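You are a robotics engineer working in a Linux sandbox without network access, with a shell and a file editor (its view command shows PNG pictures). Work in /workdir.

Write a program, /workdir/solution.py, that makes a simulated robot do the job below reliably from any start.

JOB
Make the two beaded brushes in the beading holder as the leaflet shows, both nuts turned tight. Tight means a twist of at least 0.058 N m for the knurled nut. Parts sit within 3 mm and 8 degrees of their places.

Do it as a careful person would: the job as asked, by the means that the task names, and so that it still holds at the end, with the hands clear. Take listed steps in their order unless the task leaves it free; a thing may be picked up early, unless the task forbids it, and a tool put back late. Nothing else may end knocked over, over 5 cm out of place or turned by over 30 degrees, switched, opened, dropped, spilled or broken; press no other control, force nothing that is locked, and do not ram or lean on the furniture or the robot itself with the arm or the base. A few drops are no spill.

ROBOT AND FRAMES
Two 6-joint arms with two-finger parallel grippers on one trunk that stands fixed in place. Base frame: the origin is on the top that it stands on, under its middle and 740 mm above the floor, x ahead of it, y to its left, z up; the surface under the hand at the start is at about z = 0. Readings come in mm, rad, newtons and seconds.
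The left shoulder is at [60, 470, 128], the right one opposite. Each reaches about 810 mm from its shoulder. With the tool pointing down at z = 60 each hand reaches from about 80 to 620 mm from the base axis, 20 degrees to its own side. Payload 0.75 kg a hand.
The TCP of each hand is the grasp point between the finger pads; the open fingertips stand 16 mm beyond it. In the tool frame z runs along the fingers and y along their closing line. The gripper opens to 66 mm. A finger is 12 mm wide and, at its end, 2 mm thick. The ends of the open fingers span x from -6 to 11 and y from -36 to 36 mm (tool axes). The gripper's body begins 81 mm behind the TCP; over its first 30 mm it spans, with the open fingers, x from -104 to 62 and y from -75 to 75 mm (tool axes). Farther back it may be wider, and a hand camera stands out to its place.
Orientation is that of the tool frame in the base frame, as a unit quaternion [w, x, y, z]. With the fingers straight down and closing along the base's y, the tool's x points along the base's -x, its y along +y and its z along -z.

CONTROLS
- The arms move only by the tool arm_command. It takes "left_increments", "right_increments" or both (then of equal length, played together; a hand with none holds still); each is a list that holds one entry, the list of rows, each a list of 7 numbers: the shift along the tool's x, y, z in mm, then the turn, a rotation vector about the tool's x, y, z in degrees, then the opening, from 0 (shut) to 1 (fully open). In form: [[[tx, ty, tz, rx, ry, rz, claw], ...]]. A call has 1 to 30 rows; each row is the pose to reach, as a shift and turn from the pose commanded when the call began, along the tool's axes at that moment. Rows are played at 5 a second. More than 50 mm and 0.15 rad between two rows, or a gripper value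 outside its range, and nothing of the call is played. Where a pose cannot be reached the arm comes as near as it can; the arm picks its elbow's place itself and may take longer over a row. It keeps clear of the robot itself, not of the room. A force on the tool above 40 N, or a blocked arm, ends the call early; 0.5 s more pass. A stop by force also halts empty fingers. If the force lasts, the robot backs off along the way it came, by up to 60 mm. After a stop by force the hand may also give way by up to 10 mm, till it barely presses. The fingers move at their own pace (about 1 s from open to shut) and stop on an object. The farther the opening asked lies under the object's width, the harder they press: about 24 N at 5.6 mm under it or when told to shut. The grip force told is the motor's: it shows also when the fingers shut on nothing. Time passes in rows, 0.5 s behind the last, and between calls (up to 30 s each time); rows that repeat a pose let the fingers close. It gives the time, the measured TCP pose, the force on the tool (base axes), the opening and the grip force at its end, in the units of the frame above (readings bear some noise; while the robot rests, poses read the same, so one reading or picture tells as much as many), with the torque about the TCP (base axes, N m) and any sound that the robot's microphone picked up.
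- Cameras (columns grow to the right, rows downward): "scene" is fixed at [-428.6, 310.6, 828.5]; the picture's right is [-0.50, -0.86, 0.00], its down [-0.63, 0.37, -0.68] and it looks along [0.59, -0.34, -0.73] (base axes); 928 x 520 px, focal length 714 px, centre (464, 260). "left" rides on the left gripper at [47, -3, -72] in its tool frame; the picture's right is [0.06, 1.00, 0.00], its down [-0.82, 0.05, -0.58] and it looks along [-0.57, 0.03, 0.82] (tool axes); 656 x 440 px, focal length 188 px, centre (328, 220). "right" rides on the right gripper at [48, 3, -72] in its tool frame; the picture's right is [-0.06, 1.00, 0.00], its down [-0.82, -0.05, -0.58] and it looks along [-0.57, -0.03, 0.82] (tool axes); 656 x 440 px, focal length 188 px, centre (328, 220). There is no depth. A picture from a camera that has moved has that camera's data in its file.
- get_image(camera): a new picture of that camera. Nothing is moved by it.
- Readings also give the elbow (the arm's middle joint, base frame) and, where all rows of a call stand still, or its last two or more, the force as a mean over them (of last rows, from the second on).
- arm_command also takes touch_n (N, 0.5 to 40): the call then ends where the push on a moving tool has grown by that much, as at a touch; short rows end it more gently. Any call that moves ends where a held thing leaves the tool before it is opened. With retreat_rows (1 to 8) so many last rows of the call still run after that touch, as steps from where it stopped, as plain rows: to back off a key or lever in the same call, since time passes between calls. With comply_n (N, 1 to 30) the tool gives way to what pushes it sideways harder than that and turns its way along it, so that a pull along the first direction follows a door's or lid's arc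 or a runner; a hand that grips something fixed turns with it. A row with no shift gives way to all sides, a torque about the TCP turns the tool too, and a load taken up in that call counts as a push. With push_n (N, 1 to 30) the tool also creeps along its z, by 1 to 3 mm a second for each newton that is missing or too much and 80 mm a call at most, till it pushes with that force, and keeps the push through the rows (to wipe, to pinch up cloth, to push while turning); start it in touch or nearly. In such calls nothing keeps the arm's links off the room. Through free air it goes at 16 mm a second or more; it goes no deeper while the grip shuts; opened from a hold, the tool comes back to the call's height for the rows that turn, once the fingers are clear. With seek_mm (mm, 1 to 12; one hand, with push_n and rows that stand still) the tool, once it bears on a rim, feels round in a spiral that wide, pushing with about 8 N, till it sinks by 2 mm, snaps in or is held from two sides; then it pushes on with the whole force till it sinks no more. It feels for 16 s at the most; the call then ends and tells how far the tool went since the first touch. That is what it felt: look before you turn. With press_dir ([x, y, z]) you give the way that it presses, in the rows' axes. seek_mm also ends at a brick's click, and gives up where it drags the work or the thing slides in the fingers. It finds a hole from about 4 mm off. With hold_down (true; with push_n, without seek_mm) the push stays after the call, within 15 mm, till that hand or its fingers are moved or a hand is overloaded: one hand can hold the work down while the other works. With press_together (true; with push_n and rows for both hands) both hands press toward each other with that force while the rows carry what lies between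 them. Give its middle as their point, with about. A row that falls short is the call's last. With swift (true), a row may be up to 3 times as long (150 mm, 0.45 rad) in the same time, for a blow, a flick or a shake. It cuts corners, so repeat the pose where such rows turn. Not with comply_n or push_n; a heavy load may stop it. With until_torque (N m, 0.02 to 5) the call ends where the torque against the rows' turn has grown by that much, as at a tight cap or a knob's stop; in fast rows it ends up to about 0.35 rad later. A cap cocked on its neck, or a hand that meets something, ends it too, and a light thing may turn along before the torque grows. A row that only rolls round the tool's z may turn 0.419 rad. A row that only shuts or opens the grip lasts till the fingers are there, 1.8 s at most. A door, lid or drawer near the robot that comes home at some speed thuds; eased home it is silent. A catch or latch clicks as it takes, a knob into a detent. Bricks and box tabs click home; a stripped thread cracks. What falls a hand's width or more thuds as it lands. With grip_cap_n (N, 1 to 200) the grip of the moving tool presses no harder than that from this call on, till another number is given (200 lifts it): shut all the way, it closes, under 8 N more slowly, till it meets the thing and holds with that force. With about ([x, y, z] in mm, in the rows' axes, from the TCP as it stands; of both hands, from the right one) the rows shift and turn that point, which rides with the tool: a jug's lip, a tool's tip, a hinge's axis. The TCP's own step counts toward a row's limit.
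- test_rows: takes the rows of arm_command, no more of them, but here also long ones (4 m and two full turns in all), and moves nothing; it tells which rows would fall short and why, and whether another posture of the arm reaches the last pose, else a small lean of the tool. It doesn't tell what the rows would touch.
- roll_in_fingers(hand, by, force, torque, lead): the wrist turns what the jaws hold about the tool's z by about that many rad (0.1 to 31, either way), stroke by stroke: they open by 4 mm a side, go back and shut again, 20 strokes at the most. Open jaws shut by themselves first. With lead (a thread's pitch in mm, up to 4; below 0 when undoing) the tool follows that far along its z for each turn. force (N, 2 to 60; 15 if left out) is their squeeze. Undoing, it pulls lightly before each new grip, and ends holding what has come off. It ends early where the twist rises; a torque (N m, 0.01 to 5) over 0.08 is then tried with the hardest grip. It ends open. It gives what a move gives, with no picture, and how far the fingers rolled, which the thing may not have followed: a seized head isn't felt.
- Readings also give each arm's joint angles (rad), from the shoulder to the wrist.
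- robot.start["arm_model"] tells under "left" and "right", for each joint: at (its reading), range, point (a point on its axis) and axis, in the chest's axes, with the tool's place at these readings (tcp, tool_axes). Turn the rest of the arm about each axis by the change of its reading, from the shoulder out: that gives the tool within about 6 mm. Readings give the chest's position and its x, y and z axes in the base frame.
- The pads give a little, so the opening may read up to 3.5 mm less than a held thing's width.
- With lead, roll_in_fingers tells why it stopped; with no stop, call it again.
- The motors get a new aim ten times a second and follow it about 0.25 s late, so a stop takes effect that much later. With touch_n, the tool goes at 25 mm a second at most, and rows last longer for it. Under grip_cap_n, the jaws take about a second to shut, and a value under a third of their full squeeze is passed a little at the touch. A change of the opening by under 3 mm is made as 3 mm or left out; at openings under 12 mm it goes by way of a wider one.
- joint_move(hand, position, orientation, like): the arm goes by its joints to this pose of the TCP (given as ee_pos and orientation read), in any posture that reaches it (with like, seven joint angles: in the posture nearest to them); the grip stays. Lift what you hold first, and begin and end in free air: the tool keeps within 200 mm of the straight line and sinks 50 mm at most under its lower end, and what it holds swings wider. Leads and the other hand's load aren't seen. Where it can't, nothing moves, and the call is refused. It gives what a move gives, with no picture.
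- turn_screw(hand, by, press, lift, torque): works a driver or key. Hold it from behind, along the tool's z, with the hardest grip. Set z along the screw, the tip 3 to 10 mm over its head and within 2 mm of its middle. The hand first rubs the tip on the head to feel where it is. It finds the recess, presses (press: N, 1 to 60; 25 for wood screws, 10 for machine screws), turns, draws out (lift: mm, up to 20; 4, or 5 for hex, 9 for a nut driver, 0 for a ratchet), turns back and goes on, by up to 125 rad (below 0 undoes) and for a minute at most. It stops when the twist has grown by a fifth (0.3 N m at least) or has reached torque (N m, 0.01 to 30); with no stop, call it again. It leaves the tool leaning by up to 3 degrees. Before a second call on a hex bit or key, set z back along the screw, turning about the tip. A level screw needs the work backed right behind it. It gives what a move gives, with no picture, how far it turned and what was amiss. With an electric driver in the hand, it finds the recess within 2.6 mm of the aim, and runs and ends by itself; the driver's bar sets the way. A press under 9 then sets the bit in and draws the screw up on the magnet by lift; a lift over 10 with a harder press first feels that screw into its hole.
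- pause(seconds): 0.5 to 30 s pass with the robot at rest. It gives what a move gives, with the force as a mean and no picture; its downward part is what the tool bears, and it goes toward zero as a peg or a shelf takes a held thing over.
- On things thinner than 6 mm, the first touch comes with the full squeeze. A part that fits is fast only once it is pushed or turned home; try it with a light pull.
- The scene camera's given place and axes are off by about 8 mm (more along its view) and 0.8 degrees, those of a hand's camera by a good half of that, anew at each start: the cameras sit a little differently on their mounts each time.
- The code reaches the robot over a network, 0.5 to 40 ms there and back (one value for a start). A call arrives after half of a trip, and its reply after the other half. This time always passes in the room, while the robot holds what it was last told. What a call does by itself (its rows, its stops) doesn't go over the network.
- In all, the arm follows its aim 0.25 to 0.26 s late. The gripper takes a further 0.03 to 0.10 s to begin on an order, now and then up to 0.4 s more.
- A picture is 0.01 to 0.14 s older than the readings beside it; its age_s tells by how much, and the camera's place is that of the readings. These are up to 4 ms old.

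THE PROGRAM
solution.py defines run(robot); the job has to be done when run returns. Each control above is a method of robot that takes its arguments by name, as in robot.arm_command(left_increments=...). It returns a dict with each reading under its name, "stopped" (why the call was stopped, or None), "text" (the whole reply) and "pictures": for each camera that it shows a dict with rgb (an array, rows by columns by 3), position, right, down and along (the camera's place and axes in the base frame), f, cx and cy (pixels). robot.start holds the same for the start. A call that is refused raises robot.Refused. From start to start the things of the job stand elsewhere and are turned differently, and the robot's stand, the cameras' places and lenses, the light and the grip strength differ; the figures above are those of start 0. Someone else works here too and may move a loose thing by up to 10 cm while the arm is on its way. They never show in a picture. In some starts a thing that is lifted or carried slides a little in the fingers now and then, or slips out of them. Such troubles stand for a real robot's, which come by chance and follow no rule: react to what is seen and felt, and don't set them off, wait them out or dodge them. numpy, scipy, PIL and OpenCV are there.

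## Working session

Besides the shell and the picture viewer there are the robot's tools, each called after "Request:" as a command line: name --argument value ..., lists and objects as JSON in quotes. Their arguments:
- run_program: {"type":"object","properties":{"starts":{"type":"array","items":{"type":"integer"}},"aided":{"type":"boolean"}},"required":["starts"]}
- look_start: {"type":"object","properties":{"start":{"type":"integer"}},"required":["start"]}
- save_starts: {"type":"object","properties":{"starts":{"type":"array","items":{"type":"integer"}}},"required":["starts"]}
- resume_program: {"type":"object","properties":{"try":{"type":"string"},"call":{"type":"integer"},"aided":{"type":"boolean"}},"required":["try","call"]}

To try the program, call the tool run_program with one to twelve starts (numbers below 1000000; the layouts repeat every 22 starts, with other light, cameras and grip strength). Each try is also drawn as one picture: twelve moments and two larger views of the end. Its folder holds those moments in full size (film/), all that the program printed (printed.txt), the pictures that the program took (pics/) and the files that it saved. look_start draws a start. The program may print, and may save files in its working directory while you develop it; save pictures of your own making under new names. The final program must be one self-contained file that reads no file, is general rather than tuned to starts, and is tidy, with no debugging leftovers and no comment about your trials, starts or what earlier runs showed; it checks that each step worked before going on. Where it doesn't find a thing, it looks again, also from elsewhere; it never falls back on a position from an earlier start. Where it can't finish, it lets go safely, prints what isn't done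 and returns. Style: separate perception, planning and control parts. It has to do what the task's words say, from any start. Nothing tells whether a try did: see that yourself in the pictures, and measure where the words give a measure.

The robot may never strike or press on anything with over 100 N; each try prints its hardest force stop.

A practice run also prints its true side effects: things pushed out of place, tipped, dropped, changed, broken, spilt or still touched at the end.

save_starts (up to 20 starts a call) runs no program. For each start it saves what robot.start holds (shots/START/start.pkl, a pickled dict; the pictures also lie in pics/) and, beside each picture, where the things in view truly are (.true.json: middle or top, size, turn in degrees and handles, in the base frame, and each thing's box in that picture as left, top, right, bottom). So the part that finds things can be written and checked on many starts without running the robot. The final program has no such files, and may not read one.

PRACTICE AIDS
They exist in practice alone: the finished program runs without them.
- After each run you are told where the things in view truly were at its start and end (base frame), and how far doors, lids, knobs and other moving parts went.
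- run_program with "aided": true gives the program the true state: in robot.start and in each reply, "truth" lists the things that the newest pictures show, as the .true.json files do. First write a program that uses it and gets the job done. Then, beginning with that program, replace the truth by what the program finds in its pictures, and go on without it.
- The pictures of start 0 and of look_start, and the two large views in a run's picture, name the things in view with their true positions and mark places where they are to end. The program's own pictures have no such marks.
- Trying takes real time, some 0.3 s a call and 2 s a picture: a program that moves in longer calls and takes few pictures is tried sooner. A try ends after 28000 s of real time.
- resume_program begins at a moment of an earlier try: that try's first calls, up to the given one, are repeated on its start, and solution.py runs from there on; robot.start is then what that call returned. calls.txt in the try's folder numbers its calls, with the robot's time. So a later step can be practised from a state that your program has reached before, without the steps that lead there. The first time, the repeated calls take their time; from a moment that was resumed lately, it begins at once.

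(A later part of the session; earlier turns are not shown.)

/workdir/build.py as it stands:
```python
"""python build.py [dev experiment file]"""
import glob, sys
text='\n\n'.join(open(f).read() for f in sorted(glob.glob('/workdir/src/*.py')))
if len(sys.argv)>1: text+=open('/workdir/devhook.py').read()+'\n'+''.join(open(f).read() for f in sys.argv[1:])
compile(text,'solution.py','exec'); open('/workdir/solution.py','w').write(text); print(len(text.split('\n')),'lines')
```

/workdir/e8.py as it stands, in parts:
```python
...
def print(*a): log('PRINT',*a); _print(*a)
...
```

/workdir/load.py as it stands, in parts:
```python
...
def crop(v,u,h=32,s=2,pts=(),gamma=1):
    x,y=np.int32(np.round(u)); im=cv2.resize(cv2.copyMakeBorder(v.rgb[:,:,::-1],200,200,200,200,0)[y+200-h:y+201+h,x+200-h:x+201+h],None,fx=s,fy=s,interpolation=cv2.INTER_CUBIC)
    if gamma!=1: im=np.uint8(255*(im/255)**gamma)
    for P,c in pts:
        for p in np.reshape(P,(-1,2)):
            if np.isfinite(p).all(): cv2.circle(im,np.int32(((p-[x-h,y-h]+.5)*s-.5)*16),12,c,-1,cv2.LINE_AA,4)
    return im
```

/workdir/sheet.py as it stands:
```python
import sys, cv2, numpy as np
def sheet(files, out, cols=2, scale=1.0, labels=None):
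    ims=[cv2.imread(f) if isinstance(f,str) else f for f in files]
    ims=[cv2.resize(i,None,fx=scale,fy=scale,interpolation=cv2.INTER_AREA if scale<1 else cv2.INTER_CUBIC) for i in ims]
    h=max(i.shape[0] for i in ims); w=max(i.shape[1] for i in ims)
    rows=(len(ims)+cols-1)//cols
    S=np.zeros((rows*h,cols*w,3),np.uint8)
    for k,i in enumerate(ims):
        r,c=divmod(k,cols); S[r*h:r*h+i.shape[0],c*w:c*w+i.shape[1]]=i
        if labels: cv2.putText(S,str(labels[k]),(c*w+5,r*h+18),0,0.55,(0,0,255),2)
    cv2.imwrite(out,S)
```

Request:
run_program --starts '[178,179,180,181,182,183,184,185,186,187,188,189]' --aided false

```text
start 178: the program ran to its end; ended at 831 s after 532 calls; force stops 0; side effects: none; picture: runs/040_start178/film.png
truly, at the start (base frame, mm): pink blush brush middle [172.0, -147.0, 26.0], turned -90.0 degrees; pink round bead middle [207.0, 358.0, 17.0], turned -30.0 degrees; gold disc bead middle [258.0, 140.0, 5.0], turned 162.0 degrees; white cube bead middle [241.0, 90.0, 8.0], turned 65.0 degrees; purple barrel bead middle [335.0, 468.0, 10.0], turned 84.0 degrees; brown contour brush middle [172.0, -223.0, 26.0], turned -90.0 degrees; teal cube bead middle [271.0, 318.0, 8.0], turned 7.0 degrees; yellow barrel bead middle [-30.0, 279.0, 10.0], turned -23.0 degrees; silver disc bead middle [74.0, 148.0, 5.0], turned 92.0 degrees; blue round bead middle [94.0, 47.0, 9.0], turned 72.0 degrees; knurled nut middle [24.0, -269.0, 9.0], turned -133.0 degrees; knurled nut middle [32.0, -160.0, 9.0], turned 70.0 degrees; leaflet middle [468.0, 42.0, 133.0], turned -103.0 degrees; green cube bead middle [194.0, 271.0, 16.0], turned -90.0 degrees; red round bead middle [136.0, 325.0, 17.0], turned -90.0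 degrees
truly, at the end (base frame, mm): pink blush brush middle [165.0, 92.0, 76.0], turned 90.0 degrees; pink round bead middle [165.0, 92.0, 81.0], turned -54.0 degrees; gold disc bead middle [165.0, 92.0, 95.0], turned 149.0 degrees; white cube bead middle [165.0, 92.0, 108.0], turned 90.0 degrees; purple barrel bead middle [165.0, 92.0, 126.0], turned 14.0 degrees; brown contour brush middle [165.0, 8.0, 76.0], turned 90.0 degrees; teal cube bead middle [165.0, 8.0, 80.0], turned -1.0 degrees; yellow barrel bead middle [165.0, 8.0, 98.0], turned 6.0 degrees; silver disc bead middle [165.0, 8.0, 113.0], turned 104.0 degrees; blue round bead middle [165.0, 8.0, 127.0], turned 83.0 degrees; knurled nut middle [165.0, 91.0, 144.0], turned 146.0 degrees; knurled nut middle [165.0, 8.0, 144.0], turned 168.0 degrees; red round bead middle [136.0, 325.0, 17.0], turned -90.0 degrees; green cube bead middle [194.0, 271.0, 16.0], turned -90.0 degrees; notebook middle [625.0, -520.0, 7.0], turned -95.0 degrees
The left nut is tightened to 0.19 N m.
The right nut is tightened to 0.11 N m.
Both brushes are made.

start 179: the program ran to its end; ended at 874 s after 553 calls; force stops 0; side effects: none; picture: runs/040_start179/film.png
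truly, at the start (base frame, mm): pink blush brush middle [172.0, -247.0, 26.0], turned -90.0 degrees; pink round bead middle [243.0, -12.0, 9.0], turned -48.0 degrees; gold disc bead middle [272.0, 61.0, 5.0], turned -136.0 degrees; white cube bead middle [4.0, 280.0, 8.0], turned 30.0 degrees; purple barrel bead middle [79.0, 334.0, 8.0], turned -43.0 degrees; brown contour brush middle [172.0, -323.0, 26.0], turned -90.0 degrees; teal cube bead middle [250.0, 121.0, 8.0], turned -90.0 degrees; yellow barrel bead middle [52.0, -72.0, 10.0], turned -165.0 degrees; silver disc bead middle [36.0, 331.0, 5.0], turned -29.0 degrees; blue round bead middle [345.0, 345.0, 9.0], turned -26.0 degrees; knurled nut middle [270.0, -82.0, 9.0], turned -70.0 degrees; knurled nut middle [27.0, -124.0, 9.0], turned 66.0 degrees; notebook middle [625.0, -620.0, 7.0], turned -95.0 degrees; green cube bead middle [194.0, 171.0, 16.0], turned -90.0 degrees; red round bead middle [136.0, 225.0, 17.0], turned -90.0 degrees; leaflet middle [451.0, -92.0, 133.0], turned -79.0 degrees
truly, at the end (base frame, mm): pink blush brush middle [165.0, -8.0, 76.0], turned 88.0 degrees; pink round bead middle [165.0, -7.0, 81.0], turned -30.0 degrees; gold disc bead middle [165.0, -8.0, 95.0], turned -134.0 degrees; white cube bead middle [165.0, -8.0, 108.0], turned 91.0 degrees; purple barrel bead middle [165.0, -8.0, 126.0], turned 151.0 degrees; brown contour brush middle [165.0, -91.0, 76.0], turned -90.0 degrees; teal cube bead middle [165.0, -92.0, 80.0], turned -91.0 degrees; silver disc bead middle [165.0, -91.0, 113.0], turned -135.0 degrees; blue round bead middle [165.0, -91.0, 127.0], turned -70.0 degrees; knurled nut middle [165.0, -91.0, 144.0], turned -179.0 degrees; knurled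 nut middle [165.0, -8.0, 144.0], turned -61.0 degrees; red round bead middle [136.0, 225.0, 17.0], turned -90.0 degrees; green cube bead middle [194.0, 171.0, 16.0], turned -90.0 degrees; leaflet middle [451.0, -92.0, 133.0], turned -79.0 degrees; notebook middle [625.0, -620.0, 7.0], turned -95.0 degrees
The left nut is tightened to 0.15 N m.
The right nut is tightened to 0.17 N m.
Both brushes are made.

start 180: the program ran to its end; ended at 817 s after 531 calls; force stops 0; side effects: none; picture: runs/040_start180/film.png
truly, at the start (base frame, mm): pink blush brush middle [172.0, -247.0, 26.0], turned -90.0 degrees; pink round bead middle [283.0, 10.0, 9.0], turned -121.0 degrees; gold disc bead middle [91.0, 50.0, 5.0], turned 17.0 degrees; white cube bead middle [52.0, 95.0, 8.0], turned 8.0 degrees; purple barrel bead middle [183.0, 460.0, 10.0], turned -50.0 degrees; brown contour brush middle [172.0, -323.0, 26.0], turned -90.0 degrees; teal cube bead middle [77.0, 339.0, 8.0], turned 15.0 degrees; yellow barrel bead middle [357.0, 323.0, 10.0], turned -167.0 degrees; silver disc bead middle [89.0, -165.0, 5.0], turned -179.0 degrees; blue round bead middle [283.0, 228.0, 9.0], turned 132.0 degrees; knurled nut middle [38.0, -128.0, 9.0], turned -166.0 degrees; knurled nut middle [297.0, -231.0, 9.0], turned 19.0 degrees; notebook middle [625.0, -620.0, 7.0], turned -95.0 degrees; magnifying glass middle [665.0, 500.0, 9.0], turned -70.0 degrees; red round bead middle [136.0, 225.0, 17.0], turned -90.0 degrees; green cube bead middle [194.0, 171.0, 16.0], turned -90.0 degrees
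truly, at the end (base frame, mm): pink blush brush middle [166.0, -8.0, 76.0], turned 89.0 degrees; gold disc bead middle [166.0, -8.0, 95.0], turned 22.0 degrees; white cube bead middle [165.0, -8.0, 108.0], turned -3.0 degrees; purple barrel bead middle [165.0, -8.0, 126.0], turned -48.0 degrees; brown contour brush middle [165.0, -91.0, 76.0], turned -88.0 degrees; teal cube bead middle [165.0, -91.0, 80.0], turned -179.0 degrees; yellow barrel bead middle [165.0, -92.0, 98.0], turned 165.0 degrees; silver disc bead middle [165.0, -92.0, 113.0], turned -179.0 degrees; blue round bead middle [164.0, -91.0, 127.0], turned 89.0 degrees; knurled nut middle [165.0, -91.0, 144.0], turned -16.0 degrees; knurled nut middle [166.0, -8.0, 144.0], turned -57.0 degrees; red round bead middle [136.0, 225.0, 17.0], turned -90.0 degrees; green cube bead middle [194.0, 171.0, 16.0], turned -90.0 degrees; notebook middle [625.0, -620.0, 7.0], turned -95.0 degrees
The left nut is tightened to 0.12 N m.
The right nut is tightened to 0.11 N m.
Both brushes are made.

start 181: the program ran to its end; ended at 580 s after 324 calls; force stops 0; side effects: none; picture: runs/040_start181/film.png
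truly, at the start (base frame, mm): pink blush brush middle [172.0, -247.0, 26.0], turned -90.0 degrees; pink round bead middle [-8.0, 266.0, 9.0], turned 164.0 degrees; gold disc bead middle [162.0, 100.0, 13.0], turned 118.0 degrees; white cube bead middle [240.0, 147.0, 8.0], turned 103.0 degrees; purple barrel bead middle [225.0, 386.0, 10.0], turned -53.0 degrees; brown contour brush middle [172.0, -323.0, 26.0], turned -90.0 degrees; teal cube bead middle [6.0, 195.0, 8.0], turned 165.0 degrees; yellow barrel bead middle [232.0, -137.0, 10.0], turned -133.0 degrees; silver disc bead middle [37.0, 326.0, 5.0], turned -135.0 degrees; blue round bead middle [287.0, 125.0, 9.0], turned 100.0 degrees; knurled nut middle [267.0, -64.0, 9.0], turned -83.0 degrees; knurled nut middle [50.0, -111.0, 9.0], turned 56.0 degrees; leaflet middle [422.0, -174.0, 133.0], turned -96.0 degrees; green cube bead middle [194.0, 171.0, 16.0], turned -90.0 degrees; red round bead middle [136.0, 225.0, 17.0], turned -90.0 degrees
truly, at the end (base frame, mm): pink blush brush middle [166.0, -8.0, 76.0], turned 90.0 degrees; gold disc bead middle [166.0, -8.0, 95.0], turned 118.0 degrees; white cube bead middle [240.0, 147.0, 8.0], turned 103.0 degrees; purple barrel bead middle [225.0, 386.0, 10.0], turned -53.0 degrees; brown contour brush middle [166.0, -93.0, 76.0], turned -90.0 degrees; teal cube bead middle [165.0, -93.0, 80.0], turned -89.0 degrees; yellow barrel bead middle [166.0, -93.0, 98.0], turned -118.0 degrees; silver disc bead middle [37.0, 326.0, 5.0], turned -135.0 degrees; blue round bead middle [287.0, 125.0, 9.0], turned 100.0 degrees; knurled nut middle [267.0, -64.0, 9.0], turned -83.0 degrees; knurled nut middle [50.0, -111.0, 9.0], turned 56.0 degrees; red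 round bead middle [136.0, 225.0, 17.0], turned -90.0 degrees; leaflet middle [422.0, -174.0, 133.0], turned -96.0 degrees; green cube bead middle [194.0, 171.0, 16.0], turned -90.0 degrees; notebook middle [625.0, -620.0, 7.0], turned -95.0 degrees
Giving up: no white cube bead can be found.
Not done: white cube bead (left); silver disc bead (right); purple barrel bead (left); blue round bead (right); knurled nut (left); knurled nut (right).

start 182: the program ran to its end; ended at 958 s after 588 calls; force stops 0; side effects: none; picture: runs/040_start182/film.png
truly, at the start (base frame, mm): pink blush brush middle [172.0, -247.0, 26.0], turned -90.0 degrees; pink round bead middle [156.0, 269.0, 17.0], turned -125.0 degrees; gold disc bead middle [256.0, 318.0, 5.0], turned -45.0 degrees; white cube bead middle [29.0, 266.0, 8.0], turned 153.0 degrees; purple barrel bead middle [152.0, 328.0, 18.0], turned 62.0 degrees; brown contour brush middle [172.0, -323.0, 26.0], turned -90.0 degrees; teal cube bead middle [280.0, 147.0, 8.0], turned 118.0 degrees; yellow barrel bead middle [243.0, 24.0, 10.0], turned 90.0 degrees; silver disc bead middle [55.0, 127.0, 5.0], turned -42.0 degrees; blue round bead middle [20.0, 327.0, 9.0], turned 111.0 degrees; knurled nut middle [339.0, -374.0, 9.0], turned 94.0 degrees; knurled nut middle [243.0, -75.0, 9.0], turned 33.0 degrees; notebook middle [625.0, -620.0, 7.0], turned -95.0 degrees; red round bead middle [136.0, 225.0, 17.0], turned -90.0 degrees; green cube bead middle [194.0, 171.0, 16.0], turned -90.0 degrees
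truly, at the end (base frame, mm): pink blush brush middle [165.0, -8.0, 76.0], turned 92.0 degrees; pink round bead middle [165.0, -8.0, 81.0], turned -147.0 degrees; gold disc bead middle [165.0, -9.0, 95.0], turned -100.0 degrees; white cube bead middle [165.0, -9.0, 108.0], turned 177.0 degrees; purple barrel bead middle [165.0, -9.0, 126.0], turned 42.0 degrees; brown contour brush middle [165.0, -91.0, 76.0], turned -87.0 degrees; teal cube bead middle [165.0, -92.0, 80.0], turned -3.0 degrees; silver disc bead middle [165.0, -92.0, 113.0], turned -60.0 degrees; blue round bead middle [165.0, -92.0, 127.0], turned -87.0 degrees; knurled nut middle [165.0, -91.0, 144.0], turned -174.0 degrees; knurled nut middle [165.0, -8.0, 144.0], turned -108.0 degrees; red round bead middle [136.0, 225.0, 17.0], turned -90.0 degrees; green cube bead middle [194.0, 171.0, 16.0], turned -90.0 degrees; notebook middle [625.0, -620.0, 7.0], turned -95.0 degrees
The left nut is tightened to 0.11 N m.
The right nut is tightened to 0.11 N m.
Both brushes are made.

start 183: the program ran to its end; ended at 1156 s after 673 calls; force stops 0; side effects: none; picture: runs/040_start183/film.png
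truly, at the start (base frame, mm): pink blush brush middle [172.0, -247.0, 26.0], turned -90.0 degrees; pink round bead middle [242.0, 39.0, 9.0], turned -38.0 degrees; gold disc bead middle [252.0, 205.0, 5.0], turned -177.0 degrees; white cube bead middle [327.0, 204.0, 8.0], turned 122.0 degrees; purple barrel bead middle [302.0, 357.0, 10.0], turned 157.0 degrees; brown contour brush middle [172.0, -323.0, 26.0], turned -90.0 degrees; teal cube bead middle [331.0, 154.0, 8.0], turned -145.0 degrees; yellow barrel bead middle [260.0, -38.0, 10.0], turned -44.0 degrees; silver disc bead middle [103.0, 94.0, 10.0], turned 73.0 degrees; blue round bead middle [246.0, 97.0, 9.0], turned 121.0 degrees; knurled nut middle [65.0, -222.0, 9.0], turned -176.0 degrees; knurled nut middle [72.0, -146.0, 9.0], turned 148.0 degrees; leaflet middle [450.0, -111.0, 133.0], turned -70.0 degrees; green cube bead middle [194.0, 171.0, 16.0], turned -90.0 degrees; red round bead middle [136.0, 225.0, 17.0], turned -90.0 degrees
truly, at the end (base frame, mm): pink blush brush middle [165.0, -7.0, 76.0], turned 90.0 degrees; pink round bead middle [165.0, -7.0, 81.0], turned -53.0 degrees; gold disc bead middle [165.0, -7.0, 95.0], turned 154.0 degrees; white cube bead middle [166.0, -7.0, 108.0], turned 91.0 degrees; purple barrel bead middle [166.0, -7.0, 126.0], turned 100.0 degrees; brown contour brush middle [165.0, -92.0, 76.0], turned -91.0 degrees; teal cube bead middle [165.0, -91.0, 80.0], turned -88.0 degrees; yellow barrel bead middle [165.0, -91.0, 98.0], turned -43.0 degrees; silver disc bead middle [165.0, -92.0, 113.0], turned 82.0 degrees; blue round bead middle [165.0, -92.0, 127.0], turned 96.0 degrees; knurled nut middle [165.0, -7.0, 144.0], turned 146.0 degrees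; knurled nut middle [165.0, -92.0, 144.0], turned 139.0 degrees; red round bead middle [136.0, 225.0, 17.0], turned -90.0 degrees; green cube bead middle [194.0, 171.0, 16.0], turned -90.0 degrees; leaflet middle [450.0, -111.0, 133.0], turned -70.0 degrees; notebook middle [625.0, -620.0, 7.0], turned -95.0 degrees
Trouble with the teal cube bead: the way down isn't free.
Trouble with the silver disc bead: the silver disc bead isn't where it was.
Trouble with the silver disc bead: the way down isn't free.
Trouble with the silver disc bead: the way down isn't free.
Trouble with the silver disc bead: the silver disc bead isn't where it was.
The left nut is tightened to 0.16 N m.
The right nut is tightened to 0.16 N m.
Both brushes are made.

start 184: the program ran to its end; ended at 838 s after 535 calls; force stops 0; side effects: none; picture: runs/040_start184/film.png
truly, at the start (base frame, mm): pink blush brush middle [172.0, -247.0, 26.0], turned -90.0 degrees; pink round bead middle [41.0, 100.0, 9.0], turned -83.0 degrees; gold disc bead middle [55.0, 310.0, 5.0], turned 70.0 degrees; white cube bead middle [258.0, 166.0, 8.0], turned -152.0 degrees; purple barrel bead middle [301.0, 32.0, 10.0], turned -79.0 degrees; brown contour brush middle [172.0, -323.0, 26.0], turned -90.0 degrees; teal cube bead middle [91.0, 25.0, 8.0], turned -138.0 degrees; yellow barrel bead middle [90.0, -127.0, 10.0], turned -104.0 degrees; silver disc bead middle [253.0, -39.0, 5.0], turned 56.0 degrees; blue round bead middle [297.0, 390.0, 9.0], turned -33.0 degrees; knurled nut middle [370.0, -459.0, 9.0], turned -95.0 degrees; knurled nut middle [237.0, -412.0, 9.0], turned -94.0 degrees; leaflet middle [452.0, -147.0, 133.0], turned -95.0 degrees; green cube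 bead middle [194.0, 171.0, 16.0], turned -90.0 degrees; red round bead middle [136.0, 225.0, 17.0], turned -90.0 degrees; magnifying glass middle [665.0, 500.0, 9.0], turned -70.0 degrees
truly, at the end (base frame, mm): pink blush brush middle [166.0, -8.0, 76.0], turned 90.0 degrees; pink round bead middle [166.0, -8.0, 81.0], turned -70.0 degrees; gold disc bead middle [166.0, -8.0, 95.0], turned 72.0 degrees; white cube bead middle [166.0, -8.0, 108.0], turned 179.0 degrees; purple barrel bead middle [166.0, -8.0, 126.0], turned -92.0 degrees; brown contour brush middle [165.0, -93.0, 76.0], turned -90.0 degrees; teal cube bead middle [165.0, -93.0, 80.0], turned -179.0 degrees; silver disc bead middle [165.0, -93.0, 113.0], turned 47.0 degrees; blue round bead middle [165.0, -93.0, 127.0], turned -141.0 degrees; knurled nut middle [165.0, -93.0, 144.0], turned -117.0 degrees; knurled nut middle [166.0, -8.0, 144.0], turned 140.0 degrees; red round bead middle [136.0, 225.0, 17.0], turned -90.0 degrees; green cube bead middle [194.0, 171.0, 16.0], turned -90.0 degrees; leaflet middle [452.0, -147.0, 133.0], turned -95.0 degrees; notebook middle [625.0, -620.0, 7.0], turned -95.0 degrees
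The left nut is tightened to 0.14 N m.
The right nut is tightened to 0.13 N m.
Both brushes are made.

start 185: the program ran to its end; ended at 1093 s after 728 calls; force stops 0; side effects: none; picture: runs/040_start185/film.png
truly, at the start (base frame, mm): pink blush brush middle [172.0, -247.0, 26.0], turned -90.0 degrees; pink round bead middle [255.0, -55.0, 9.0], turned -168.0 degrees; gold disc bead middle [321.0, 228.0, 5.0], turned -117.0 degrees; white cube bead middle [305.0, 169.0, 8.0], turned 85.0 degrees; purple barrel bead middle [353.0, 109.0, 10.0], turned -103.0 degrees; brown contour brush middle [172.0, -323.0, 26.0], turned -90.0 degrees; teal cube bead middle [232.0, 16.0, 8.0], turned 73.0 degrees; silver disc bead middle [243.0, -101.0, 5.0], turned 172.0 degrees; blue round bead middle [354.0, 299.0, 9.0], turned 28.0 degrees; knurled nut middle [2.0, -201.0, 9.0], turned 137.0 degrees; knurled nut middle [183.0, -439.0, 9.0], turned -62.0 degrees; green cube bead middle [194.0, 171.0, 16.0], turned -90.0 degrees; leaflet middle [436.0, -133.0, 133.0], turned -87.0 degrees; red round bead middle [136.0, 225.0, 17.0], turned -90.0 degrees
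truly, at the end (base frame, mm): pink blush brush middle [165.0, -8.0, 76.0], turned 90.0 degrees; pink round bead middle [165.0, -8.0, 81.0], turned -161.0 degrees; gold disc bead middle [165.0, -8.0, 95.0], turned -144.0 degrees; white cube bead middle [165.0, -8.0, 108.0], turned 88.0 degrees; purple barrel bead middle [165.0, -8.0, 126.0], turned -138.0 degrees; brown contour brush middle [165.0, -92.0, 76.0], turned -91.0 degrees; teal cube bead middle [165.0, -92.0, 80.0], turned 90.0 degrees; silver disc bead middle [165.0, -92.0, 113.0], turned -174.0 degrees; blue round bead middle [165.0, -92.0, 127.0], turned -21.0 degrees; knurled nut middle [165.0, -92.0, 144.0], turned -111.0 degrees; knurled nut middle [165.0, -8.0, 144.0], turned -19.0 degrees; green cube bead middle [194.0, 171.0, 16.0], turned -90.0 degrees; leaflet middle [436.0, -133.0, 133.0], turned -87.0 degrees; notebook middle [625.0, -620.0, 7.0], turned -95.0 degrees
The left nut is tightened to 0.13 N m.
The right nut is tightened to 0.12 N m.
Both brushes are made.

start 186: the program ran to its end; ended at 1211 s after 794 calls; force stops 0; side effects: none; picture: runs/040_start186/film.png
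truly, at the start (base frame, mm): pink blush brush middle [172.0, -247.0, 26.0], turned -90.0 degrees; pink round bead middle [325.0, 356.0, 9.0], turned 38.0 degrees; gold disc bead middle [280.0, 286.0, 5.0], turned -176.0 degrees; white cube bead middle [293.0, -66.0, 8.0], turned -74.0 degrees; purple barrel bead middle [-28.0, 135.0, 10.0], turned 82.0 degrees; brown contour brush middle [172.0, -323.0, 26.0], turned -90.0 degrees; teal cube bead middle [281.0, 170.0, 8.0], turned 168.0 degrees; yellow barrel bead middle [202.0, -182.0, 10.0], turned -80.0 degrees; silver disc bead middle [79.0, -5.0, 5.0], turned -153.0 degrees; blue round bead middle [209.0, 425.0, 9.0], turned -111.0 degrees; knurled nut middle [-13.0, -321.0, 9.0], turned -126.0 degrees; knurled nut middle [282.0, -184.0, 9.0], turned 154.0 degrees; green cube bead middle [194.0, 171.0, 16.0], turned -90.0 degrees; leaflet middle [439.0, -135.0, 133.0], turned -90.0 degrees; red round bead middle [136.0, 225.0, 17.0], turned -90.0 degrees
truly, at the end (base frame, mm): pink blush brush middle [164.0, -8.0, 76.0], turned 89.0 degrees; pink round bead middle [164.0, -8.0, 81.0], turned -35.0 degrees; gold disc bead middle [164.0, -8.0, 95.0], turned 155.0 degrees; white cube bead middle [164.0, -8.0, 108.0], turned -93.0 degrees; purple barrel bead middle [164.0, -8.0, 126.0], turned 109.0 degrees; brown contour brush middle [165.0, -92.0, 76.0], turned -95.0 degrees; teal cube bead middle [165.0, -92.0, 80.0], turned -178.0 degrees; silver disc bead middle [164.0, -92.0, 113.0], turned -176.0 degrees; blue round bead middle [164.0, -92.0, 127.0], turned -55.0 degrees; knurled nut middle [165.0, -92.0, 144.0], turned -84.0 degrees; knurled nut middle [164.0, -8.0, 144.0], turned -77.0 degrees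; red round bead middle [136.0, 225.0, 17.0], turned -90.0 degrees; green cube bead middle [194.0, 171.0, 16.0], turned -90.0 degrees; leaflet middle [439.0, -135.0, 133.0], turned -90.0 degrees; notebook middle [625.0, -620.0, 7.0], turned -95.0 degrees
Trouble with the knurled nut: the knurled nut isn't where it was.
Trouble with the silver disc bead: the way down isn't free.
The left nut is tightened to 0.17 N m.
The right nut is tightened to 0.16 N m.
Both brushes are made.

start 187: the program ran to its end; ended at 984 s after 634 calls; force stops 0; side effects: none; picture: runs/040_start187/film.png
truly, at the start (base frame, mm): pink blush brush middle [172.0, -247.0, 26.0], turned -90.0 degrees; pink round bead middle [57.0, 276.0, 9.0], turned -106.0 degrees; gold disc bead middle [80.0, 92.0, 5.0], turned -140.0 degrees; white cube bead middle [378.0, 207.0, 8.0], turned 65.0 degrees; purple barrel bead middle [312.0, -70.0, 10.0], turned 27.0 degrees; brown contour brush middle [172.0, -323.0, 26.0], turned -90.0 degrees; teal cube bead middle [335.0, 62.0, 8.0], turned 2.0 degrees; yellow barrel bead middle [289.0, 41.0, 10.0], turned 178.0 degrees; silver disc bead middle [397.0, 311.0, 5.0], turned 102.0 degrees; blue round bead middle [99.0, 2.0, 9.0], turned 97.0 degrees; knurled nut middle [37.0, -70.0, 9.0], turned -6.0 degrees; leaflet middle [462.0, -50.0, 133.0], turned -92.0 degrees; green cube bead middle [194.0, 171.0, 16.0], turned -90.0 degrees; red round bead middle [136.0, 225.0, 17.0], turned -90.0 degrees
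truly, at the end (base frame, mm): pink blush brush middle [166.0, -7.0, 76.0], turned 89.0 degrees; pink round bead middle [165.0, -7.0, 81.0], turned -88.0 degrees; gold disc bead middle [166.0, -7.0, 95.0], turned -136.0 degrees; white cube bead middle [165.0, -7.0, 108.0], turned 4.0 degrees; purple barrel bead middle [165.0, -7.0, 126.0], turned 52.0 degrees; brown contour brush middle [165.0, -92.0, 76.0], turned -91.0 degrees; teal cube bead middle [165.0, -92.0, 80.0], turned 1.0 degrees; silver disc bead middle [165.0, -91.0, 113.0], turned 49.0 degrees; blue round bead middle [165.0, -91.0, 127.0], turned 87.0 degrees; knurled nut middle [166.0, -7.0, 144.0], turned 145.0 degrees; knurled nut middle [165.0, -92.0, 144.0], turned 71.0 degrees; red round bead middle [136.0, 225.0, 17.0], turned -90.0 degrees; green cube bead middle [194.0, 171.0, 16.0], turned -90.0 degrees; notebook middle [625.0, -620.0, 7.0], turned -95.0 degrees
The left nut is tightened to 0.16 N m.
Trouble with the knurled nut: the way down isn't free.
Trouble with the knurled nut: the way down isn't free.
The right nut is tightened to 0.17 N m.
Both brushes are made.

start 188: the program ran to its end; ended at 837 s after 531 calls; force stops 0; side effects: none; picture: runs/040_start188/film.png
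truly, at the start (base frame, mm): pink blush brush middle [172.0, -247.0, 26.0], turned -90.0 degrees; pink round bead middle [243.0, -60.0, 9.0], turned -63.0 degrees; gold disc bead middle [285.0, 380.0, 5.0], turned -151.0 degrees; white cube bead middle [24.0, 212.0, 8.0], turned -102.0 degrees; purple barrel bead middle [210.0, 131.0, 18.0], turned 71.0 degrees; brown contour brush middle [172.0, -323.0, 26.0], turned -90.0 degrees; teal cube bead middle [264.0, 262.0, 8.0], turned -143.0 degrees; yellow barrel bead middle [143.0, 127.0, 18.0], turned -7.0 degrees; silver disc bead middle [248.0, 30.0, 5.0], turned -124.0 degrees; blue round bead middle [333.0, 348.0, 9.0], turned 179.0 degrees; knurled nut middle [-18.0, -192.0, 9.0], turned 90.0 degrees; knurled nut middle [262.0, -127.0, 9.0], turned -24.0 degrees; notebook middle [625.0, -620.0, 7.0], turned -95.0 degrees; red round bead middle [136.0, 225.0, 17.0], turned -90.0 degrees; green cube bead middle [194.0, 171.0, 16.0], turned -90.0 degrees; leaflet middle [439.0, 64.0, 133.0], turned -83.0 degrees
truly, at the end (base frame, mm): pink blush brush middle [165.0, -7.0, 76.0], turned 94.0 degrees; pink round bead middle [166.0, -7.0, 81.0], turned -53.0 degrees; gold disc bead middle [166.0, -7.0, 95.0], turned 150.0 degrees; white cube bead middle [166.0, -7.0, 108.0], turned -93.0 degrees; purple barrel bead middle [166.0, -8.0, 126.0], turned 30.0 degrees; brown contour brush middle [165.0, -92.0, 76.0], turned -87.0 degrees; teal cube bead middle [166.0, -92.0, 80.0], turned 86.0 degrees; yellow barrel bead middle [165.0, -92.0, 98.0], turned -25.0 degrees; silver disc bead middle [165.0, -92.0, 113.0], turned -115.0 degrees; blue round bead middle [165.0, -92.0, 127.0], turned 121.0 degrees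; knurled nut middle [165.0, -92.0, 144.0], turned -40.0 degrees; knurled nut middle [165.0, -7.0, 144.0], turned -127.0 degrees; red round bead middle [136.0, 225.0, 17.0], turned -90.0 degrees; green cube bead middle [194.0, 171.0, 16.0], turned -90.0 degrees; notebook middle [625.0, -620.0, 7.0], turned -95.0 degrees; leaflet middle [439.0, 64.0, 133.0], turned -83.0 degrees
The left nut is tightened to 0.13 N m.
The right nut is tightened to 0.13 N m.
Both brushes are made.

start 189: the program ran to its end; ended at 886 s after 541 calls; force stops 0; side effects: none; picture: runs/040_start189/film.png
truly, at the start (base frame, mm): pink blush brush middle [172.0, -147.0, 26.0], turned -90.0 degrees; pink round bead middle [35.0, 176.0, 9.0], turned -66.0 degrees; gold disc bead middle [225.0, 160.0, 5.0], turned -165.0 degrees; white cube bead middle [233.0, -18.0, 8.0], turned -3.0 degrees; purple barrel bead middle [240.0, 306.0, 10.0], turned 75.0 degrees; brown contour brush middle [172.0, -223.0, 26.0], turned -90.0 degrees; teal cube bead middle [398.0, 448.0, 8.0], turned 26.0 degrees; yellow barrel bead middle [67.0, 297.0, 10.0], turned 75.0 degrees; silver disc bead middle [153.0, 383.0, 13.0], turned -157.0 degrees; blue round bead middle [281.0, 414.0, 9.0], turned 148.0 degrees; knurled nut middle [24.0, -334.0, 9.0], turned 99.0 degrees; knurled nut middle [208.0, -398.0, 9.0], turned -108.0 degrees; notebook middle [625.0, -520.0, 7.0], turned -95.0 degrees; green cube bead middle [194.0, 271.0, 16.0], turned -90.0 degrees; red round bead middle [136.0, 325.0, 17.0], turned -90.0 degrees; leaflet middle [416.0, -58.0, 133.0], turned -74.0 degrees
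truly, at the end (base frame, mm): pink blush brush middle [166.0, 92.0, 76.0], turned -91.0 degrees; pink round bead middle [166.0, 92.0, 81.0], turned -52.0 degrees; gold disc bead middle [166.0, 91.0, 95.0], turned 177.0 degrees; white cube bead middle [166.0, 92.0, 108.0], turned -3.0 degrees; purple barrel bead middle [166.0, 92.0, 126.0], turned 40.0 degrees; brown contour brush middle [165.0, 8.0, 76.0], turned 92.0 degrees; teal cube bead middle [165.0, 7.0, 80.0], turned -92.0 degrees; yellow barrel bead middle [164.0, 7.0, 98.0], turned 87.0 degrees; silver disc bead middle [164.0, 7.0, 113.0], turned -131.0 degrees; blue round bead middle [164.0, 7.0, 127.0], turned 87.0 degrees; knurled nut middle [166.0, 92.0, 144.0], turned 133.0 degrees; knurled nut middle [165.0, 8.0, 144.0], turned 42.0 degrees; red round bead middle [136.0, 325.0, 17.0], turned -90.0 degrees; green cube bead middle [194.0, 271.0, 16.0], turned -90.0 degrees; notebook middle [625.0, -520.0, 7.0], turned -95.0 degrees; leaflet middle [416.0, -58.0, 133.0], turned -74.0 degrees
Trouble with the knurled nut: out of reach.
Trouble with the knurled nut: the way down isn't free.
The left nut is tightened to 0.23 N m.
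The right nut is tightened to 0.16 N m.
Both brushes are made.
```

```bash
cd /workdir && cat > crop.py <<'EOF'
import sys,glob,json,cv2,numpy as np
d=sys.argv[1]; p=np.array(list(map(float,sys.argv[2:5]))); R=float(sys.argv[5]) if len(sys.argv)>5 else 260
fs=sorted(glob.glob(d+'/pics/*.json'),key=lambda f:int(f.split('/')[-1].split('_')[0]))
tiles=[]
for f in fs:
    if 'scene' in f: continue
    j=json.load(open(f)); v=p-np.array(j['position']); z=v@j['along']
    if z<30 or np.linalg.norm(v)>R: continue
    u=np.array([v@j['right'],v@j['down']])/z*j['f']+(j['cx'],j['cy'])
    if not(20<u[0]<636 and 20<u[1]<300): continue
    im=cv2.imread(f.replace('.json','.png')); h=int(45*188/z)
    t=cv2.getRectSubPix(im,(2*h,2*h),tuple(map(float,u))); t=cv2.resize(t,(160,160),interpolation=cv2.INTER_CUBIC)
    cv2.putText(t,f.split('/')[-1][:5]+' %d'%np.linalg.norm(v),(3,14),0,0.45,(0,255,255),1); tiles.append(t)
print(len(fs),len(tiles)); tiles=tiles[:48]
while len(tiles)%8: tiles.append(tiles[0]*0)
cv2.imwrite('v/crop.png',np.vstack([np.hstack(tiles[i:i+8]) for i in range(0,len(tiles),8)]))
EOF
python crop.py runs/040_start181 240 147 8 300; cat devhook.py; cat e8.py | head -120; cat load.py
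```

```text
117 23


# ---------------------------------------------------------------- dev only
import pickle, time, sys, traceback, io
np.set_printoptions(precision=2, suppress=True, linewidth=190)
_LOG = open('log.txt', 'w'); _print = print
import faulthandler, resource
faulthandler.enable(_LOG)
def log(*a):
    _print(f'[{_D.n} {_D.clock:.0f}s]', *a, file=_LOG, flush=True)
class _Dev:
    n = 0; clock = 0; calls = []; notes = []; truth = {}
_D = _Dev()
class _Proxy:
    def __init__(s, r):
        s._r = r; s.start = r.start; s.Refused = r.Refused
        _D.calls.append(('start', None, s._slim(r.start)))
    def _slim(s, o):
        o = dict(o)
        if 'pictures' in o: o['pictures'] = {c: {k: v for k, v in p.items() if k != 'rgb'} for c, p in o['pictures'].items()}
        for t in o.get('truth') or []: _D.truth[t['name']] = t
        return o
    def __getattr__(s, name):
        if name.startswith('_'): raise AttributeError(name)
        def f(**k):
            _D.n += 1
            o = getattr(s._r, name)(**k)
            _D.calls.append((name, k, s._slim(o))); _D.clock = o.get('clock', _D.clock)
            if o.get('stopped'): log('STOPPED', name, o['stopped'])
            if name not in ('get_image', 'test_rows'):
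                for l in o['text'].split('\n'):
                    if not l.startswith(('left_', 'right_', 'chest', 'clock', 'left joints allow', 'right joints allow', 'truth', 'stops so far', 'stopped in')) and l.strip(): log('TEXT', name, l[:300])
            return o
        return f
class _P(pickle.Pickler):
    def persistent_id(s, o):
        if isinstance(o, _Proxy): return ('robot',)
        if isinstance(o, Kind): return ('kind', o.name)
        if isinstance(o, Shape): return ('class', next(k for k in ('ROUND','DISC','BARREL','CUBE','NUT','BRUSH') if globals()[k] is o))
        if isinstance(o, type) and globals().get(o.__name__) is o and o.__module__ == __name__: return ('class', o.__name__)
    def reducer_override(s, o):
        if isinstance(o, View): return View, (o.rgb, o.focal, o.centre, o.pose, o.table)
        return NotImplemented
class _U(pickle.Unpickler):
    def persistent_load(s, p): return _D.proxy if p[0] == 'robot' else KINDS[p[1]] if p[0] == 'kind' else globals()[p[1]]
def dump(o, f):
    with open(f, 'wb') as h: _P(h).dump(o)
def note(kind, **k):
    _D.notes.append(dict(kind=kind, n=_D.n, **k))
def checkpoint(job, name):
    dump((job, _D.n), f'ck_{name}.pkl'); log('CHECKPOINT', name, 'call', _D.n, _mem())
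def restore(path):
    job, _D.n = _U(open(path, 'rb')).load(); return job
def _wrap(cls, name, after):
    f = cls[name] if isinstance(cls, dict) else getattr(cls, name)
    def g(*a, **k):
        r = f(*a, **k); after(r, *a, **k); return r
    if isinstance(cls, dict): cls[name] = g
    else: setattr(cls, name, g)
_wrap(Arm, 'look', lambda v, a: note('view', hand=a.name, read=a.read.copy(), pose=v.pose, table=v.table, width=a.width, tool=a.tool))
_wrap(Arm, 'follow', lambda r, a, P, learn=True, **k: note('follow', hand=a.name, read=a.read.copy(), aim=a.aim.copy(), way=a.way.copy(), known=a.aim_is_known, learn=learn, rows=len(P), err=P[-1] - a.joints, miss=a.miss(a.chain.tool(P[-1])), weight=a.chain.weight(a.read)))
_real_run = globals().get('run')
def run(robot):
    _D.proxy = _Proxy(robot); t = time.time()
    import threading, os
    def _dog(): log('WATCHDOG'); traceback.print_stack(sys._current_frames()[_me], file=_LOG); _LOG.flush(); os._exit(3)
    _me = threading.get_ident(); _w = threading.Timer(globals().get('LIMIT', 3300), _dog); _w.daemon = True; _w.start()
    try:
        dev_main(_D.proxy)
    except BaseException:
        traceback.print_exc(file=_LOG); _LOG.flush(); _print(traceback.format_exc()[-200:])
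    finally:
        _w.cancel(); dump((_D.calls, _D.notes), 'log.pkl'); _print(f'calls {_D.n} clock {_D.clock:.0f} real {time.time() - t:.0f} {_mem()}')
def show(T): return f'{place(T).round(1)} yaw {heading(-axis_of(T,0))/DEG:.0f} slant {180-slant(axis_of(T,2))/DEG:.0f}'
def g6(a,b): return (gap(a,b)*[1,1,1,57.3,57.3,57.3]).round(1)
def cur():
    for c in _D.calls[::-1]:
        if c[0]=='get_image' : return c[2].get('truth') or []
    return []
def tru(kind,p,far=60):
    c=carry(p,[UP*8.5*(kind.shape is BRUSH)])[0]; T=[t for t in cur() if t['name'] in KINDS and length(c-t['centre'])<far]
    if not T: return 'no truth'
    t=min(T,key=lambda t:length(c-t['centre'])+8*(t['name']!=kind.name))
    return ('' if t['name']==kind.name else 'WRONG '+t['name'])+f" true-est {(t['centre']-c).round(1)} yaw {t['yaw']:.0f}/{heading(axis_of(p,0))/DEG:.0f} tilt {t['tilt']}/{slant(axis_of(p,2))/DEG:.0f}"
def ms(m): return 'None' if m is None else f'{m.kind.name} {place(m.pose).round(1)} o {m.outline:.2f} b {m.bore:.2f} {tru(m.kind,m.pose)}'
def stk(side,names=('brush','cube','nut')):
    p=place(_D.job.layout.seat(side,0))
    return [(t['name'][:5],round(t['centre'][2]),round(wrap(t['yaw'],90))) for t in cur() if t['name'] in KINDS and any(n in t['name'] for n in names) and length((t['centre']-p)[:2])<15]
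G=globals()
_wrap(Bench,'survey',lambda r,b: log('surveyed',_mem()))
_wrap(Bench,'find_furniture',lambda r,b: log('furniture',r,_mem()))
_wrap(Finder,'__init__',lambda r,*a: log('finder',_mem()))
def _insp(r,f,t):
    note('inspect',thing=t,result=copy(r)); log('inspect',t.kind.name,place(t.pose).round(),'->',r and f'{r.kind.name} {place(r.pose).round(1)} q {r.quality:.2f} {tru(r.kind,r.pose)}')
_wrap(Finder,'inspect',_insp)
_wrap(Finder,'search',lambda r,f,radius=0: log('search',r,f.focus.round(),f.coverage.seen.mean().round(2)))
_wrap(Finder,'__init__',lambda r,f,*a: log('stock',[(t.kind.name,place(t.pose).round().tolist(),round(float(t.quality),2)) for t in f.stock.things]))
def _again(r,v,k,p,fl): note('again',thing=k,pose=p,floor=fl,match=r); log('again',ms(r),r and g6(p,r.pose))
_wrap(G,'find_again',_again)
def _held(r,v,k,g):
    a=_D.arm; note('held',thing=k,guess=g,pose=r,tool=a.tool); log('held',None if r is None else g6(shift(*place(g)),r@inverse(g)@shift(*place(g))),'w',a.width,'blind:',tru(k,a.tool@g))
_wrap(G,'find_held',_held)
_wrap(Arm,'look',lambda r,a:setattr(_D,'arm',a))
def _has(r,s,v,lv): note('mounted',side=s.side,level=lv,result=r); log('mounted',s.side,lv,r,tru(RECIPE[s.side][lv],s.seat(lv)))
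_wrap(Stack,'has',_has)
_wrap(Stack,'offset',lambda r,s,*a: log('offset',r.round(1)))
def _along(r,s,a,b): note('along',side=s.side,station=s.station,result=r); log('along',r,stk(s.side))
_wrap(Stack,'comes_along',_along)
def _cm(r,s,vs): log('cube',len(vs),'skew',r and round(r/DEG,1),stk(s.side))
_wrap(Stack,'cube_skew',_cm)
_wrap(Handling,'__init__',lambda r,h,b,f,t,tr: log('==',t.kind.name,tr.hand,f'cost {tr.cost:.0f}',tr.target.side,'take',show(tr.take),'put',show(tr.put)))
_wrap(Handling,'sinks',lambda r,h,top,d,l: log('PROBE',h.kind.name,r,h.arm.miss(top).round(1),h.arm.reply[h.arm.name+'_wrist_force'][2]))
_wrap(Planner,'cube_turning',lambda r,p,*a: log('== cube turning',a[0],round(a[1]/DEG),round(a[2]/DEG),r and (r.hand,round(r.cost),show(r.take),show(r.put))))
_wrap(Arm,'grip',lambda r,a,o,**k: log('grip',round(o,1),r) if o<13 else None)
def _roll(r,a,ang,per_row=.4,**k):
    if abs(ang)>.1:
        if per_row!=.4: log('  roll',round(ang,2),'wrist',a.wrist.round(2),'twist',a.twist().round(2))
    else: _D.tw.append(round(float(a.twist()),2))
_D.tw=[]
_wrap(Arm,'roll',_roll)
def _tw(r,s): log('twists',r,round(s.friction,3),_D.tw[-8:],len(_D.tw)); _D.tw=[]
_wrap(Screwing,'fine_stroke',_tw)
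_wrap(Job,'prepare',lambda r,j: checkpoint(j,'prep'))
_wrap(Job,'__init__',lambda r,j,rb: setattr(_D,'job',j))
_old_step=Job.do_step
def _step(j,side,level):
    _D.job=j; checkpoint(j,f'{side}{level}'); _old_step(j,side,level)
Job.do_step=_step
def print(*a): log('PRINT',*a); _print(*a)
def dev_main(robot):
    if 'RESUME' not in G: return _real_run(robot)
    job=restore(RESUME); job.build(); job.withdraw(); print(job.report())
"""dev: exec the sources into one namespace"""
import glob, sys, types, pickle, json
m=types.ModuleType('sol'); sys.modules['sol']=m
for f in sorted(glob.glob('/workdir/src/*.py')): exec(compile(open(f).read(),f,'exec'),m.__dict__)
globals().update({k:v for k,v in m.__dict__.items() if not k.startswith('__')})
from sheet import sheet
np.set_printoptions(precision=2,suppress=True,linewidth=190)
class U(pickle.Unpickler):
    def find_class(s,mod,name):
        if mod.split('.')[0] not in('numpy','builtins','collections','scipy','copyreg') and name in m.__dict__: return m.__dict__[name]
        return super().find_class(mod,name)
def unp(f): return U(open(f,'rb')).load()
def truth0(s):
    th={}
    for f in glob.glob(f'/workdir/shots/{s}/pics/*.true.json'):
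        for t in json.load(open(f))['things']: th[t['name'],tuple(t['centre'])]=t
    return list(th.values())
class U2(pickle.Unpickler):
    def persistent_load(s,p): return None if p[0]=='robot' else KINDS[p[1]] if p[0]=='kind' else m.__dict__[p[1]]
def unp(f): return U2(open(f,'rb')).load()
def rundir(r):
    return r if '/' in r else sorted(glob.glob(f'/workdir/runs/*_start{r}' if r.isdigit() else f'/workdir/runs/{r}'))[-1]
def loadlog(r): return unp(rundir(r)+'/log.pkl')
import functools
@functools.cache
def picfiles(d):
    calls,notes=unp(d+'/log.pkl'); files=sorted((f for f in glob.glob(d+'/pics/*.png') if not f.split('/')[-1].startswith('000')),key=lambda f:int(f.split('/')[-1].split('_')[0]))
    hand=[f for f in files if 'scene' not in f]; V=[n for n in notes if n['kind']=='view']
    return {n['n']:f for n,f in zip(V[::-1],hand[::-1])} if len(hand)>=len(V) else {n['n']:f for n,f in zip(V,hand)}
def getview(r,nt,cal=None):
    rgb=cv2.imread(picfiles(rundir(r))[nt['n']])[:,:,::-1].copy()
    return View(rgb,187.7,np.array([327.5,219.5]),nt['pose'] if cal is None else cal.camera(nt['read']),nt['table'])
def crop(v,u,h=32,s=2,pts=(),gamma=1):
    x,y=np.int32(np.round(u)); im=cv2.resize(cv2.copyMakeBorder(v.rgb[:,:,::-1],200,200,200,200,0)[y+200-h:y+201+h,x+200-h:x+201+h],None,fx=s,fy=s,interpolation=cv2.INTER_CUBIC)
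    if gamma!=1: im=np.uint8(255*(im/255)**gamma)
    for P,c in pts:
        for p in np.reshape(P,(-1,2)):
            if np.isfinite(p).all(): cv2.circle(im,np.int32(((p-[x-h,y-h]+.5)*s-.5)*16),12,c,-1,cv2.LINE_AA,4)
    return im
```

View /workdir/v/crop.png

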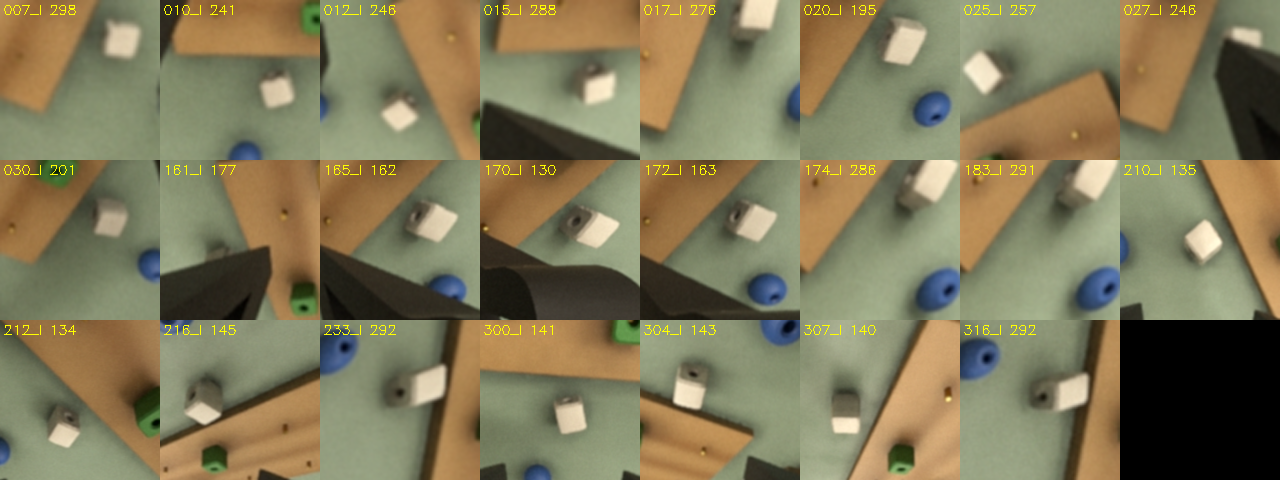

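```bash
cd /workdir && cp solution.py old/solution_ctx10c.py && cp -r src old/src_ctx10c && python build.py e8.py
```

```text
3214 lines
```

Request:
run_program --starts '[181]' --aided false

```text
start 181: the program ran to its end; ended at 945 s after 619 calls; force stops 0; side effects: none; picture: runs/041_start181/film.png
truly, at the start (base frame, mm): pink blush brush middle [172.0, -247.0, 26.0], turned -90.0 degrees; pink round bead middle [-8.0, 266.0, 9.0], turned 164.0 degrees; gold disc bead middle [162.0, 100.0, 13.0], turned 118.0 degrees; white cube bead middle [240.0, 147.0, 8.0], turned 103.0 degrees; purple barrel bead middle [225.0, 386.0, 10.0], turned -53.0 degrees; brown contour brush middle [172.0, -323.0, 26.0], turned -90.0 degrees; teal cube bead middle [6.0, 195.0, 8.0], turned 165.0 degrees; yellow barrel bead middle [232.0, -137.0, 10.0], turned -133.0 degrees; silver disc bead middle [37.0, 326.0, 5.0], turned -135.0 degrees; blue round bead middle [287.0, 125.0, 9.0], turned 100.0 degrees; knurled nut middle [267.0, -64.0, 9.0], turned -83.0 degrees; knurled nut middle [50.0, -111.0, 9.0], turned 56.0 degrees; leaflet middle [422.0, -174.0, 133.0], turned -96.0 degrees; green cube bead middle [194.0, 171.0, 16.0], turned -90.0 degrees; red round bead middle [136.0, 225.0, 17.0], turned -90.0 degrees
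truly, at the end (base frame, mm): pink blush brush middle [164.0, -8.0, 76.0], turned 92.0 degrees; gold disc bead middle [165.0, -9.0, 95.0], turned 118.0 degrees; white cube bead middle [165.0, -9.0, 108.0], turned 177.0 degrees; purple barrel bead middle [165.0, -9.0, 126.0], turned -100.0 degrees; brown contour brush middle [165.0, -92.0, 76.0], turned -89.0 degrees; teal cube bead middle [166.0, -92.0, 80.0], turned -90.0 degrees; yellow barrel bead middle [165.0, -92.0, 98.0], turned -118.0 degrees; silver disc bead middle [165.0, -92.0, 113.0], turned 17.0 degrees; blue round bead middle [165.0, -91.0, 127.0], turned 87.0 degrees; knurled nut middle [164.0, -8.0, 144.0], turned 45.0 degrees; knurled nut middle [165.0, -92.0, 144.0], turned -54.0 degrees; leaflet middle [422.0, -174.0, 133.0], turned -96.0 degrees; red round bead middle [136.0, 225.0, 17.0], turned -90.0 degrees; green cube bead middle [194.0, 171.0, 16.0], turned -90.0 degrees; notebook middle [625.0, -620.0, 7.0], turned -95.0 degrees
The left nut is tightened to 0.13 N m.
The right nut is tightened to 0.12 N m.
Both brushes are made.
calls 619 clock 945 real 956 rss 219 peak 226 MB
```

```bash
cd /workdir && python build.py && grep -E "inspect|stock|CHECKPOINT|PRINT" runs/041_start181/log.txt | cut -c1-260 | head -60
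```

```text
3080 lines
[45 70s] stock [('brown contour brush', [167.0, -325.0, 26.0], 0.73), ('pink blush brush', [168.0, -249.0, 27.0], 0.62), ('pink round bead', [0.0, 266.0, 9.0], 0.84), ('red round bead', [145.0, 223.0, 17.0], 1.03), ('green cube bead', [203.0, 169.0, 16.0], 0.9
[52 87s] inspect white cube bead [248. 144.   8.] -> white cube bead [248.3 143.9   8. ] q 0.33 no truth
[56 97s] inspect knurled nut [178.  28.  76.] -> None
[56 97s] CHECKPOINT prep call 56 rss 214 peak 226 MB
[56 97s] CHECKPOINT left0 call 56 rss 214 peak 226 MB
[59 104s] inspect pink blush brush [ 168. -249.   27.] -> pink blush brush [ 166.9 -249.6   25.5] q 0.60 no truth
[79 134s] CHECKPOINT right0 call 79 rss 214 peak 226 MB
[81 138s] inspect brown contour brush [ 167. -325.   26.] -> brown contour brush [ 167.1 -325.7   26.2] q 0.72 no truth
[100 164s] CHECKPOINT left1 call 100 rss 215 peak 226 MB
[104 174s] inspect pink round bead [  0. 266.   9.] -> pink round bead [  0.9 265.    9. ] q 1.19 no truth
[127 202s] CHECKPOINT right1 call 127 rss 215 peak 226 MB
[129 205s] inspect teal cube bead [ 15. 195.   8.] -> teal cube bead [ 15.  194.2   7.9] q 1.04 no truth
[152 232s] CHECKPOINT left2 call 152 rss 215 peak 226 MB
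[154 235s] inspect gold disc bead [170.  98.  13.] -> gold disc bead [169.5  98.2  13. ] q 0.90 no truth
[179 264s] CHECKPOINT right2 call 179 rss 215 peak 226 MB
[182 272s] inspect yellow barrel bead [ 238. -140.   10.] -> yellow barrel bead [ 237.5 -139.5   10. ] q 1.06 no truth
[199 292s] CHECKPOINT left3 call 199 rss 215 peak 226 MB
[206 305s] inspect white cube bead [248. 144.   8.] -> white cube bead [248.  144.6   7.6] q 0.65 no truth
[228 338s] inspect white cube bead [294. 207.   8.] -> white cube bead [293.9 206.8   8.2] q 0.63 no truth
[247 360s] inspect white cube bead [294. 207.   8.] -> white cube bead [293.6 205.8   7.9] q 1.00 no truth
[265 385s] CHECKPOINT right3 call 265 rss 216 peak 226 MB
[269 395s] inspect silver disc bead [ 46. 324.   5.] -> silver disc bead [ 45.9 324.3   4.9] q 0.77 no truth
[288 422s] CHECKPOINT left4 call 288 rss 216 peak 226 MB
[290 426s] inspect purple barrel bead [236. 386.  10.] -> purple barrel bead [235.8 384.9  10. ] q 1.11 no truth
[310 447s] CHECKPOINT right4 call 310 rss 216 peak 226 MB
[312 449s] inspect blue round bead [296. 122.   9.] -> blue round bead [295.7 122.2   8.9] q 1.01 no truth
[329 468s] CHECKPOINT left5 call 329 rss 216 peak 226 MB
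[335 482s] inspect knurled nut [273. -66.   9.] -> knurled nut [273.1 -67.    8.8] q 1.04 no truth
[497 721s] PRINT The left nut is tightened to 0.13 N m.
[497 721s] CHECKPOINT right5 call 497 rss 218 peak 226 MB
[502 732s] inspect knurled nut [  55. -111.    9.] -> knurled nut [  55.5 -112.     8.6] q 1.02 no truth
[614 936s] PRINT The right nut is tightened to 0.12 N m.
[619 945s] PRINT Both brushes are made.
```

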